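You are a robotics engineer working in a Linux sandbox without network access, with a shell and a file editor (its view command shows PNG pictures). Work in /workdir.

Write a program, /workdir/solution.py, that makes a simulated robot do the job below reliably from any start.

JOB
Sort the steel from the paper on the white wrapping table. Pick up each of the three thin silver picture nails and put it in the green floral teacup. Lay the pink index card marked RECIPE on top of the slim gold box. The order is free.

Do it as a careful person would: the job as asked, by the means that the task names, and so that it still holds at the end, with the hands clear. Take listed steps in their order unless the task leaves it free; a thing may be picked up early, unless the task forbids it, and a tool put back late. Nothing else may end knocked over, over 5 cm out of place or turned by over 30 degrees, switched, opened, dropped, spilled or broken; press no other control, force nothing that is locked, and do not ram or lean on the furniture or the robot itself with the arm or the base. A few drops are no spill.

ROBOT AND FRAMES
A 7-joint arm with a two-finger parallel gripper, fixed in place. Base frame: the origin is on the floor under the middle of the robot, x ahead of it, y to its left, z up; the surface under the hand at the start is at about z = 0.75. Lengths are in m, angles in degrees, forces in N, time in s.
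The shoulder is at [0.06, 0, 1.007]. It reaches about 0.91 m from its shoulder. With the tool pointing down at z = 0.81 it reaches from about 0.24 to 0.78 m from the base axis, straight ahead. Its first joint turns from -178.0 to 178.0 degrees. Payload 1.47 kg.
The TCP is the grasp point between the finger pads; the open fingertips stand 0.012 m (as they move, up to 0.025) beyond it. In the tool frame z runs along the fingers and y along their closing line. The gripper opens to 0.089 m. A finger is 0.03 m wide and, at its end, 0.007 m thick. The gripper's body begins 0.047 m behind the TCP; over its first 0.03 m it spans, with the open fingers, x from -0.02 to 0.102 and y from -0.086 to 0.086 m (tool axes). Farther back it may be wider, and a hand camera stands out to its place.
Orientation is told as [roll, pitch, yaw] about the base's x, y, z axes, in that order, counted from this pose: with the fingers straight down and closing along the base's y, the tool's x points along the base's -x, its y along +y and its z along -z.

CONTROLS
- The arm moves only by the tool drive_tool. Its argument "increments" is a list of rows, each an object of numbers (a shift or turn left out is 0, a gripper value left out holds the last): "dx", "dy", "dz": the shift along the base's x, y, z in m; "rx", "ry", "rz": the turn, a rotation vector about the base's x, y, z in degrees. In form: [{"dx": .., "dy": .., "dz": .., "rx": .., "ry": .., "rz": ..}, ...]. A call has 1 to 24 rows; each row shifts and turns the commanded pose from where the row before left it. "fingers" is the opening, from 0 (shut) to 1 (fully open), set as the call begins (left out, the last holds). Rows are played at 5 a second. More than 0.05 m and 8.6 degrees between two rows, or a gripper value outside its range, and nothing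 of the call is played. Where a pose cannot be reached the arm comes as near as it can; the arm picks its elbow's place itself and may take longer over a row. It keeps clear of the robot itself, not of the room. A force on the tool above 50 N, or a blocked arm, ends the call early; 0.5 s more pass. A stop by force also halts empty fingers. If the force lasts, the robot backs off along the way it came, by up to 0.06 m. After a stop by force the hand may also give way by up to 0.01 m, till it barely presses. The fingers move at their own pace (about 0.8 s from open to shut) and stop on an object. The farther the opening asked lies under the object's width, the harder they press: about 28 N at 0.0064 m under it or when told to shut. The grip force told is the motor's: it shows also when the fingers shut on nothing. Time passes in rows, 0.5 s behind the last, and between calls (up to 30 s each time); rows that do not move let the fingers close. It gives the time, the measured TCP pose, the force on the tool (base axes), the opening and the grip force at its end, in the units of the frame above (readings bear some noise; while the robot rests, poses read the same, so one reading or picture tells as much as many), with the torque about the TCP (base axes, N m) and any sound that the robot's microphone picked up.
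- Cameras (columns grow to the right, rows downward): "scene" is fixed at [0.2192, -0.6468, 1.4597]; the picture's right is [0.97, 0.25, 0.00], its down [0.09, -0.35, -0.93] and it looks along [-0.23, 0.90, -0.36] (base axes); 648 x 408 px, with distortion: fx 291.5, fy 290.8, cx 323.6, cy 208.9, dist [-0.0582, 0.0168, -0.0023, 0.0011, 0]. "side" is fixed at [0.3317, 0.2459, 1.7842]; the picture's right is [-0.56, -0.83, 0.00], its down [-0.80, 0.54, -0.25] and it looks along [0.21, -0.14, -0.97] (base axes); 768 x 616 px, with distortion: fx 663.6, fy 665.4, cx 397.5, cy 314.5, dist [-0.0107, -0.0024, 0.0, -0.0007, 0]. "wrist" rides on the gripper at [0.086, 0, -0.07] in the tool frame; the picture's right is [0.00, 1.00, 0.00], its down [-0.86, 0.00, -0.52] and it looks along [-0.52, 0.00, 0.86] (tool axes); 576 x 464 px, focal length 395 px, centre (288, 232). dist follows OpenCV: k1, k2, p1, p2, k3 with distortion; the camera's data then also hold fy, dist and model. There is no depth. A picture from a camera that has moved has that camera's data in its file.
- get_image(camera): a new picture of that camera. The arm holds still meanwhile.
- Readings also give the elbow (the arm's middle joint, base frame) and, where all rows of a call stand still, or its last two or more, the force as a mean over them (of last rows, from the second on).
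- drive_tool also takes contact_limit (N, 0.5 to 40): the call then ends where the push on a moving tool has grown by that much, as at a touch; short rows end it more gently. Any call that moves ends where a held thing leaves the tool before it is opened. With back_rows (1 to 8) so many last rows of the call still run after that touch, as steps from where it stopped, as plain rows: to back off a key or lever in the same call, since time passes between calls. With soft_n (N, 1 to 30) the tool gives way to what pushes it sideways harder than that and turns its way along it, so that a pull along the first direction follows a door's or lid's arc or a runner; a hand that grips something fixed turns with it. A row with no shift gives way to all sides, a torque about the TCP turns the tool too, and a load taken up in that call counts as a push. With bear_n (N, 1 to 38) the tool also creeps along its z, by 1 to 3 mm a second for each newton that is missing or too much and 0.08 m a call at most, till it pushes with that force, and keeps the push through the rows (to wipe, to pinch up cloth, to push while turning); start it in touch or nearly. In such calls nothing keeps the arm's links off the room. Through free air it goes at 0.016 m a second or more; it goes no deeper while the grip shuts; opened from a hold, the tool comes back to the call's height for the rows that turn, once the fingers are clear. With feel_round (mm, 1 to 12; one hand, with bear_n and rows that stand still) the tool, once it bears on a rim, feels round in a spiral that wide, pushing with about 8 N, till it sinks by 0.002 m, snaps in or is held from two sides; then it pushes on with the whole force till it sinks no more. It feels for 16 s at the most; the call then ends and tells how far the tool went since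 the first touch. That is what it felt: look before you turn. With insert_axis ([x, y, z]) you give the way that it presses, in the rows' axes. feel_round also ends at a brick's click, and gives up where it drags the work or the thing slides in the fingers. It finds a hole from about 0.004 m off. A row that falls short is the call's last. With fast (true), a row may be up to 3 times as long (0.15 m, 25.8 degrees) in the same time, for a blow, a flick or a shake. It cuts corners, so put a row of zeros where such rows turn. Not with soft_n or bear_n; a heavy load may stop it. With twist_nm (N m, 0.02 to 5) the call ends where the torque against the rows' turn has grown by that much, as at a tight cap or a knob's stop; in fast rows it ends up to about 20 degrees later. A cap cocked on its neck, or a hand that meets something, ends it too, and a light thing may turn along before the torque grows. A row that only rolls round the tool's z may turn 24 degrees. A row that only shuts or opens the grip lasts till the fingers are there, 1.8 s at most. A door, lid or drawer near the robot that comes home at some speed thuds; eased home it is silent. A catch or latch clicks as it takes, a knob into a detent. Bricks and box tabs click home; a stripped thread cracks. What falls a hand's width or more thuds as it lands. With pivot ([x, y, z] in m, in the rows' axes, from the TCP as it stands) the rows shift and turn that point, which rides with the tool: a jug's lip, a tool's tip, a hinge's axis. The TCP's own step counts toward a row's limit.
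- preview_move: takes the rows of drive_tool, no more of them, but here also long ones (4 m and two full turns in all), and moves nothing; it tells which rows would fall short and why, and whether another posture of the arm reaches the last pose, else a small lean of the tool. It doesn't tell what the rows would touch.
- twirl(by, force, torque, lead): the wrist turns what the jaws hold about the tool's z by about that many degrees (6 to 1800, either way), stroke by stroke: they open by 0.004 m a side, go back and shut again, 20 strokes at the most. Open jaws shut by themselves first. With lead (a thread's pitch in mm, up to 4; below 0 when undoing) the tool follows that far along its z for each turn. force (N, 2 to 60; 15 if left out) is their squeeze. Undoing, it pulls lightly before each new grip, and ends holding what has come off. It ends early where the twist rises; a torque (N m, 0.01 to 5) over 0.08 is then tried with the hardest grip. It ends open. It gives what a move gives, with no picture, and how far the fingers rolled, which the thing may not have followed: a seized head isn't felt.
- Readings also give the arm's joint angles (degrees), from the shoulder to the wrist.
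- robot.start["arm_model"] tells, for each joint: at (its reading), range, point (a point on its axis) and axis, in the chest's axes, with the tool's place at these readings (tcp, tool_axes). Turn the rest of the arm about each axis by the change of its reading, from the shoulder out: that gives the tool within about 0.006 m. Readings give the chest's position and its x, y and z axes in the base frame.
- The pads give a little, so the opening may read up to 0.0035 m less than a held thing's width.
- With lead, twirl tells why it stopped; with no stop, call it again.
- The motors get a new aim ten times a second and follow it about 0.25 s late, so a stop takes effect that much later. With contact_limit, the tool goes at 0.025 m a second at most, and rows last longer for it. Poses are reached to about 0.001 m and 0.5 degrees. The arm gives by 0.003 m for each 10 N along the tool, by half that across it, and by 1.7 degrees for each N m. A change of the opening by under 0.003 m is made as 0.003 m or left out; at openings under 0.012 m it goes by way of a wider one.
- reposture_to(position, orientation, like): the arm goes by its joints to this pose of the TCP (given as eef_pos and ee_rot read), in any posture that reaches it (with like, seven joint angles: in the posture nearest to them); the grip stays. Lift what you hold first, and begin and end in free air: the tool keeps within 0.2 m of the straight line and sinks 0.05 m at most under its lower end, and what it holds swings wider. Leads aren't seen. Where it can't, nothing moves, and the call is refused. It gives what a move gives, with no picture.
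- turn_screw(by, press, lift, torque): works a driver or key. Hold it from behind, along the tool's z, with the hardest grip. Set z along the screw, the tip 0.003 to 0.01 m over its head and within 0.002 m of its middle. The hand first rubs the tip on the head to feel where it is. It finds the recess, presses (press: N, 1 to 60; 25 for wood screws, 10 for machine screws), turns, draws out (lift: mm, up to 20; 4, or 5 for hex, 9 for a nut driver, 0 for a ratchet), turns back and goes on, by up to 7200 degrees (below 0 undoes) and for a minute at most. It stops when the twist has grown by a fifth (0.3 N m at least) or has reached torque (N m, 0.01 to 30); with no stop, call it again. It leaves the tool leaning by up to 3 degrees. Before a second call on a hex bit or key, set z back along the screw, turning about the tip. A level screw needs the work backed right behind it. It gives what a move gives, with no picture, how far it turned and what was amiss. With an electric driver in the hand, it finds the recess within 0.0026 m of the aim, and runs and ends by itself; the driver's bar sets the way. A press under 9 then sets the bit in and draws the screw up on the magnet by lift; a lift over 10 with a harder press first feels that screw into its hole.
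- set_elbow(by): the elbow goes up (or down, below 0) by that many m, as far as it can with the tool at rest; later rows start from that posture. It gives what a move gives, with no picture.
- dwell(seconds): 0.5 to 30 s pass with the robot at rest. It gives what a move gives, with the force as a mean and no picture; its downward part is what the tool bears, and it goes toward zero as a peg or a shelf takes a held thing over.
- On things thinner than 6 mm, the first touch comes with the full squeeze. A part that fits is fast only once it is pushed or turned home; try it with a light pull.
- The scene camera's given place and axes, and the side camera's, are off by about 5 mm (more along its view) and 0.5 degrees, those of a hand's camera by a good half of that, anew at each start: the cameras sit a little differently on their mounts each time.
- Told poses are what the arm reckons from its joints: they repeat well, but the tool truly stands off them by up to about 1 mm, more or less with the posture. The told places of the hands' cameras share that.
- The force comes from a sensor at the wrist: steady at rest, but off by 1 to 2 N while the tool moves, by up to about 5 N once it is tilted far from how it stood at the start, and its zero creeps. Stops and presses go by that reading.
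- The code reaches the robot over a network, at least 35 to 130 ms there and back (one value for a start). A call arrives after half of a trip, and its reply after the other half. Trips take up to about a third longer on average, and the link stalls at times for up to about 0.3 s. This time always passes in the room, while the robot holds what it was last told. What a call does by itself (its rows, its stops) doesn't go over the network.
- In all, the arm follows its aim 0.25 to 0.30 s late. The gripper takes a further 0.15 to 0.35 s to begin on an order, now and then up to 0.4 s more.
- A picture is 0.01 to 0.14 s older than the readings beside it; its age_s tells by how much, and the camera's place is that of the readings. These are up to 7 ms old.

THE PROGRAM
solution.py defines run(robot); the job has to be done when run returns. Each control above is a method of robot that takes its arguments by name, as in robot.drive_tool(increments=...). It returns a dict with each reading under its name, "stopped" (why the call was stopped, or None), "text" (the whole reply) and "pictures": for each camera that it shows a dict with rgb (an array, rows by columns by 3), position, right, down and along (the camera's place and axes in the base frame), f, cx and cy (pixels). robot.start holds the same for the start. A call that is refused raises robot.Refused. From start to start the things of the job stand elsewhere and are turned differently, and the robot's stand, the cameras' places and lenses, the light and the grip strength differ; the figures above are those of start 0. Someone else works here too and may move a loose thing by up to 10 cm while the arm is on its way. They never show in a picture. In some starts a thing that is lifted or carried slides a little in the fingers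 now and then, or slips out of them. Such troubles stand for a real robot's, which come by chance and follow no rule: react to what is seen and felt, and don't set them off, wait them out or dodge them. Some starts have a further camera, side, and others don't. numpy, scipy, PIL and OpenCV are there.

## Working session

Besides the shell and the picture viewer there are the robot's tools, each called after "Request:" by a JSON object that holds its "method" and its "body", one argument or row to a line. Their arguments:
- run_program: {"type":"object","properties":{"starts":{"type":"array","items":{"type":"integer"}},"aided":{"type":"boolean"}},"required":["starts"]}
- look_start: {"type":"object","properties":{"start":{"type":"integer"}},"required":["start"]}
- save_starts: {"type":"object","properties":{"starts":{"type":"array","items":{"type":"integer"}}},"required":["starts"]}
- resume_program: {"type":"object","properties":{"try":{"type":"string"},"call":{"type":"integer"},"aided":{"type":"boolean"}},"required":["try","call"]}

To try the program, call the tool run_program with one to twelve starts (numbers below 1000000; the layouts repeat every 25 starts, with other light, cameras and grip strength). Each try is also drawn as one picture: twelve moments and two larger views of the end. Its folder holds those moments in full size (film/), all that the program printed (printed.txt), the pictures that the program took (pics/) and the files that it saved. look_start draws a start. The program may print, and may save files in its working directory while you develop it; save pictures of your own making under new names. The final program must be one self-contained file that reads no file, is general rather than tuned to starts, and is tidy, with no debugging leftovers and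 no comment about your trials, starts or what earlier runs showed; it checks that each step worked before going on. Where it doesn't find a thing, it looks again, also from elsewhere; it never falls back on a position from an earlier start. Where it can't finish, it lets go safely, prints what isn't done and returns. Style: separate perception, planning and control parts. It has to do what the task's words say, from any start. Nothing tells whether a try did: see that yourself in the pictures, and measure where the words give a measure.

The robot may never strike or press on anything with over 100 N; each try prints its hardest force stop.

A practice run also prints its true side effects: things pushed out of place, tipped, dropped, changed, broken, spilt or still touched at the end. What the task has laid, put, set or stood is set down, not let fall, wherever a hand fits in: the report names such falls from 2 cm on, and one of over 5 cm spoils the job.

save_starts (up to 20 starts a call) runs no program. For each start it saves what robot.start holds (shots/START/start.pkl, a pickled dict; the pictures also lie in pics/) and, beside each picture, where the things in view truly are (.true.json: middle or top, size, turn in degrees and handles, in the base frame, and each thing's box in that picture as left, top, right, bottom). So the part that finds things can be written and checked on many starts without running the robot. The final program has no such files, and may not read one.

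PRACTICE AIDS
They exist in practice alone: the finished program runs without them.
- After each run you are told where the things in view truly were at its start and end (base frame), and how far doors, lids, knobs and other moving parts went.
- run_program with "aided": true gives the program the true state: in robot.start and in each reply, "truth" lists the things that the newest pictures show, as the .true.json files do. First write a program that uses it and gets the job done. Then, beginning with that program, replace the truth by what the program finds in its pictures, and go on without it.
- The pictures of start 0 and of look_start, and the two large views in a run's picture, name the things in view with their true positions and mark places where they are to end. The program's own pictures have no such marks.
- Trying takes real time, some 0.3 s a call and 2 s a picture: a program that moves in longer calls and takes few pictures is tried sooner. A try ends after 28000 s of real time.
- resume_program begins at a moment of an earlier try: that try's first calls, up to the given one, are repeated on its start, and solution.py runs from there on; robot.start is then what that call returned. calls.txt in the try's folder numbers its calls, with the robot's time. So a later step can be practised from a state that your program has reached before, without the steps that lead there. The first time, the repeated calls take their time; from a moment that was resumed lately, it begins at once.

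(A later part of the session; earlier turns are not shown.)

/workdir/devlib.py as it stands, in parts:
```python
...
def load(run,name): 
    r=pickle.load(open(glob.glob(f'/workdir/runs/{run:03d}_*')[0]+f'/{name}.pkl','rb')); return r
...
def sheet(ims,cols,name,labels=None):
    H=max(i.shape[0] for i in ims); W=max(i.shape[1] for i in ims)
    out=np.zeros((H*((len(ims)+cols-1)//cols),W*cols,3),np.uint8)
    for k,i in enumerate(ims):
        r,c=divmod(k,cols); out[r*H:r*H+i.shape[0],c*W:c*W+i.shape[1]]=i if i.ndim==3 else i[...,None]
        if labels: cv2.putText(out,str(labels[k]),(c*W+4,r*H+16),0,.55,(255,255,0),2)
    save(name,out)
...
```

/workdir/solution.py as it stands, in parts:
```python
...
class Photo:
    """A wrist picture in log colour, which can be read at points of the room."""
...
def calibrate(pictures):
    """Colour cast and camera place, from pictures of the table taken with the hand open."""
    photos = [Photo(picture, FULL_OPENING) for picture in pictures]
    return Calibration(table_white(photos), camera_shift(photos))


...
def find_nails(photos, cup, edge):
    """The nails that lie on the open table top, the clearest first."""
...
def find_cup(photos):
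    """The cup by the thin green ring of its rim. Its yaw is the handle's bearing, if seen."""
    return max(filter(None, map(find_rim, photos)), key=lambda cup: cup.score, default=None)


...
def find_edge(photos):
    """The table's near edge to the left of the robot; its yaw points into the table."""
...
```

```bash
cd /workdir && python3 - <<'P'
import cv2,devlib
ns=('025','029','031','043')
devlib.sheet([cv2.imread(f'runs/039_start6015/pics/{n}_wrist.png')[...,::-1].copy() for n in ns],2,'view/b.png',['6015 '+n for n in ns])
P
cmp solution.py final_v4.py && echo same; python3 lint.py; sed -n 1,62p solution.py; grep -n "^# [A-Z]" solution.py; grep -n "print(" solution.py; grep -n -i "trial\|debug\|todo\|start [0-9]\|harness\|truth\|earlier run" solution.py; python3 -m pyflakes solution.py 2>&1 | head -3
```

```text
same
lines 1673 over110 0
[]
"""Put three picture nails into the teacup and lay the index card on the gold box.

The nails are pinched from above and lowered into the cup. The card is too thin to be
pinched off the table, so it is pushed part way over the table's edge, taken by its faces
with a level hand, and lowered onto the box. Everything is found with the wrist camera.

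A hand pose is [x, y, z, heading, lean, roll]: the TCP, the bearing of the hand's camera
side, the swing of the fingers toward that side, and the roll about the tool's x.
"""
import contextlib
import itertools
from collections import namedtuple

import cv2
import numpy as np
from scipy import ndimage, optimize, stats
from scipy.spatial.transform import Rotation

# ======================================================================================
# The things of the job and the robot (m, degrees)
# ======================================================================================

TABLE_Z = 0.75
CARD_SIZE = (0.127, 0.076, 0.0023)
CARD_HALF_SIZE = np.array(CARD_SIZE[:2]) / 2
BOX_SIZE = (0.125, 0.060, 0.016)
CUP_RADIUS, CUP_HEIGHT, CUP_HANDLE_REACH = 0.039, 0.056, 0.068
RIM_Z = TABLE_Z + CUP_HEIGHT
NAIL_COUNT = 3
NAIL_LENGTHS = (0.034, 0.086)
NAIL_THICKNESS, LONG_NAIL = 0.004, 0.062
NAIL_Z = TABLE_Z + NAIL_THICKNESS / 2

# Heights over the table: taken for flat and for bulky things, and kept by the travelling hand.
FLAT_HEIGHT, TALL_HEIGHT, CRUISING_HEIGHT = 0.016, 0.155, 0.08

SHOULDER, SHOULDER_Z = np.array([0.06, 0.0]), 1.007
WRIST_LENGTH, WRIST_OFFSET, WRIST_SPANS = 0.247, 0.076, (0.15, 0.638)
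HALF_TURN = Rotation.from_euler("z", 180, degrees=True)
MAX_ROWS, EMPTY_STEP, LOADED_STEP = 24, 0.044, 0.03
FULL_OPENING, FINGER_HALF_WIDTH = 0.089, 0.015
CAMERA_IN_TOOL = np.array([0.086, 0.0, -0.07])
CAMERA_SLANT = 31.0
FINGERTIPS_IN_CAMERA, FINGERTIP_SPACING = np.array([0.0, 0.0186, 0.1032]), 0.0958

# Openings are shares of the full one. The dock is where the card is taken: its middle lies
# DOCK_INSET inside the table's edge, within a span of y in which the arm can hold the hand level.
PUSH_OPENING, PUSH_GAP = 0.5, 0.007
PUSH_SPREAD = PUSH_OPENING * FULL_OPENING / 2 + 0.003
DRAG_OPENING, DRAG_LENGTH = 0.25, 0.075
DOCK_INSET, DOCK_SPAN = 0.031, (0.41, 0.57)
CARD_OPENING, CARD_PITCH = 0.35, 28.0

# The share by which a level card fills its outline, when that is drawn at the right height.
LEVEL_FIT = 0.958

# A thing that was seen: its middle, bearing and length, and how clearly it showed.
Item = namedtuple("Item", "xy yaw length score")


def unit(bearing):
    angle = np.radians(bearing)
20:# The things of the job and the robot (m, degrees)
34:# Heights over the table: taken for flat and for bulky things, and kept by the travelling hand.
46:# Openings are shares of the full one. The dock is where the card is taken: its middle lies
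47:# DOCK_INSET inside the table's edge, within a span of y in which the arm can hold the hand level.
54:# The share by which a level card fills its outline, when that is drawn at the right height.
57:# A thing that was seen: its middle, bearing and length, and how clearly it showed.
124:# Perception
657:# Planning
660:# Where the hand comes down, its opening, the middle of what it takes (tool frame), how it goes on.
662:# A push on the card along an arc; the setback is from the card's middle to the side that is pushed.
1143:# Control
1279:# The job
201:    def footprint(self, z, cell, limit=0.36):
289:    grid = photo.footprint(NAIL_Z, 0.0015)
475:    grid = photo.footprint(RIM_Z, 0.001, limit=0.3)
1415:            print("Setback:", failure)
1662:            print(f"Not done: only {self.nails_in_cup} of {NAIL_COUNT} nails are known to be in the cup.")
1664:            print("Not done: the card does not lie on the gold box.")
1666:            print("Done: the nails are in the cup and the card lies on the gold box.")
python3.13: No module named pyflakes
```

View /workdir/view/b.png

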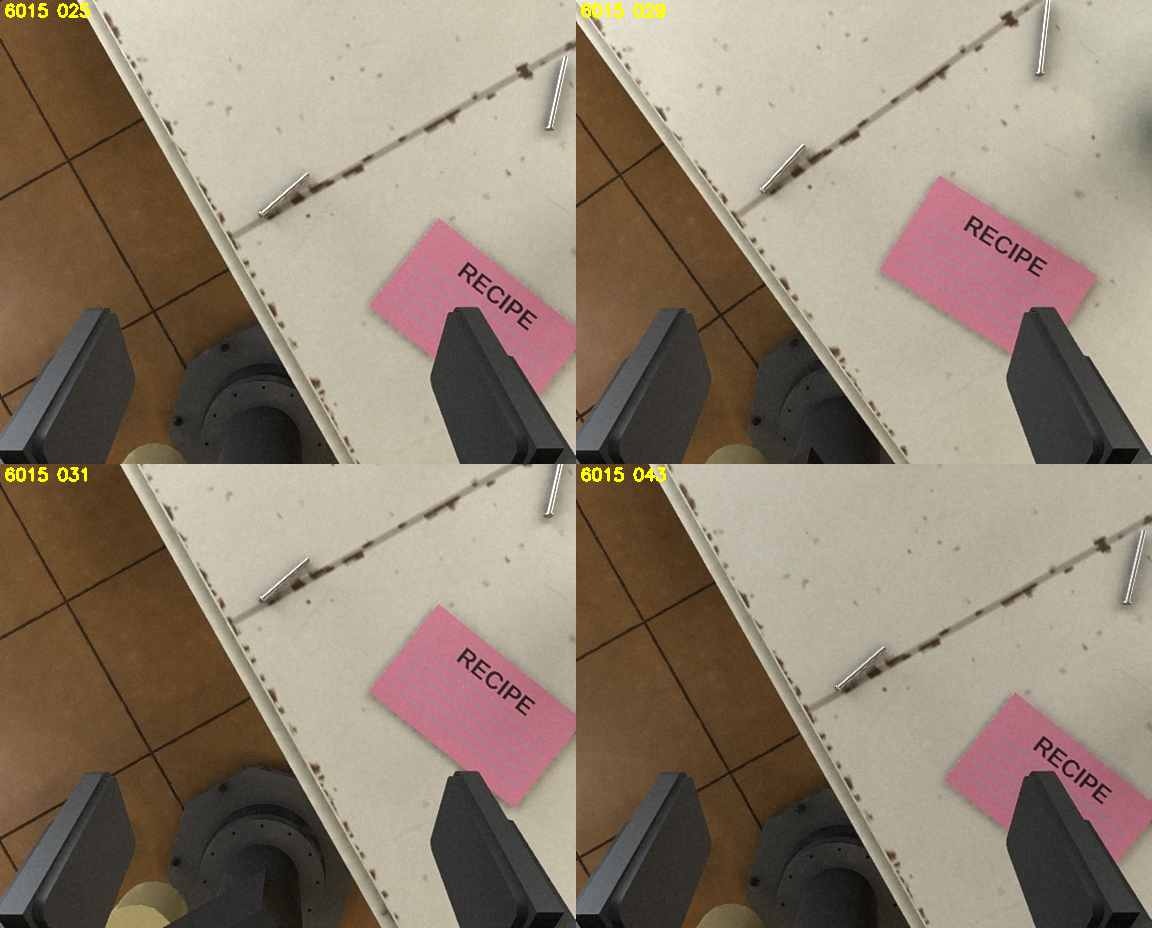

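View /workdir/runs/040_start6024/film.png

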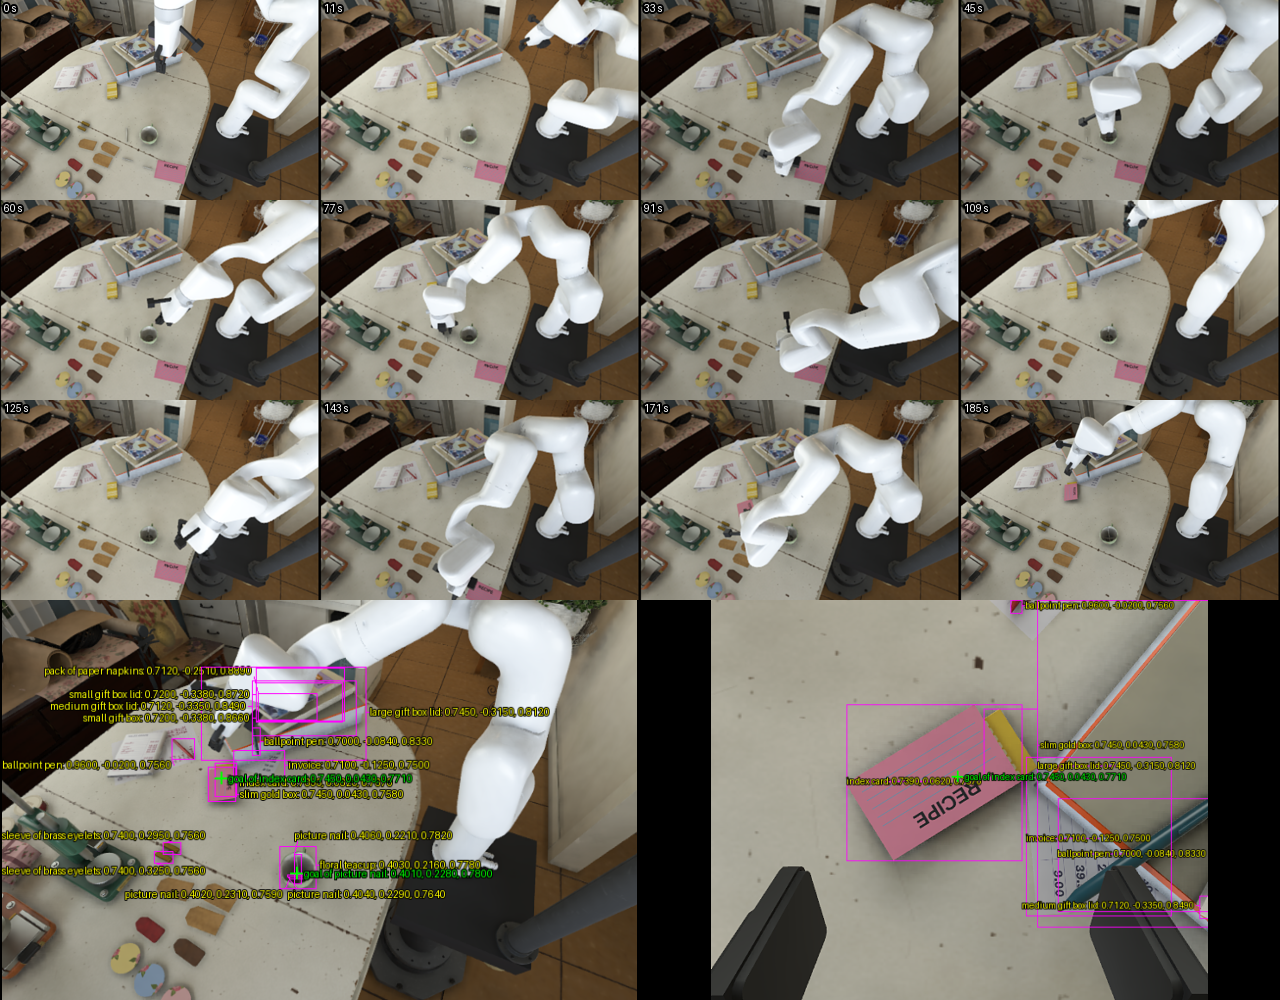

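```bash
cd /workdir && python3 - <<'P'
import json,cv2,numpy as np
from solution import *
def pic(n):
    f=f'runs/039_start6015/pics/{n}_wrist'; c=json.load(open(f+'.json')); c['rgb']=cv2.imread(f+'.png')[...,::-1].copy(); return c
P=[pic(n) for n in '003 006 008 011 015 017 019 022'.split()]
cal=calibrate(P); ph=[Photo(p,0.0888,cal) for p in P]; edge=find_edge(ph); cup=find_cup(ph)
show=lambda L:[(n.xy.round(3).tolist(),round(float(n.yaw)),round(float(n.length),3),round(float(n.score),3)) for n in L]
print('survey',show(find_nails(ph,cup,edge)))
for n in ('025','027','029','031','043'): print(n,show(find_nails([Photo(pic(n),0.0888,cal)],cup,edge)))
P
cmp solution.py final_v4.py && echo "solution.py is the validated file"
```

```text
survey [([0.482, 0.376], 46, 0.052, 0.077), ([0.291, 0.408], 13, 0.046, 0.06), ([0.631, 0.131], -47, 0.08, 0.041), ([0.287, 0.401], 8, 0.035, 0.046), ([0.63, -0.141], 53, 0.058, 0.034)]
025 [([0.482, 0.376], 48, 0.05, 0.076)]
027 [([0.289, 0.408], 11, 0.049, 0.05)]
029 []
031 []
043 [([0.481, 0.375], 49, 0.052, 0.068), ([0.287, 0.408], 17, 0.047, 0.028)]
solution.py is the validated file
```

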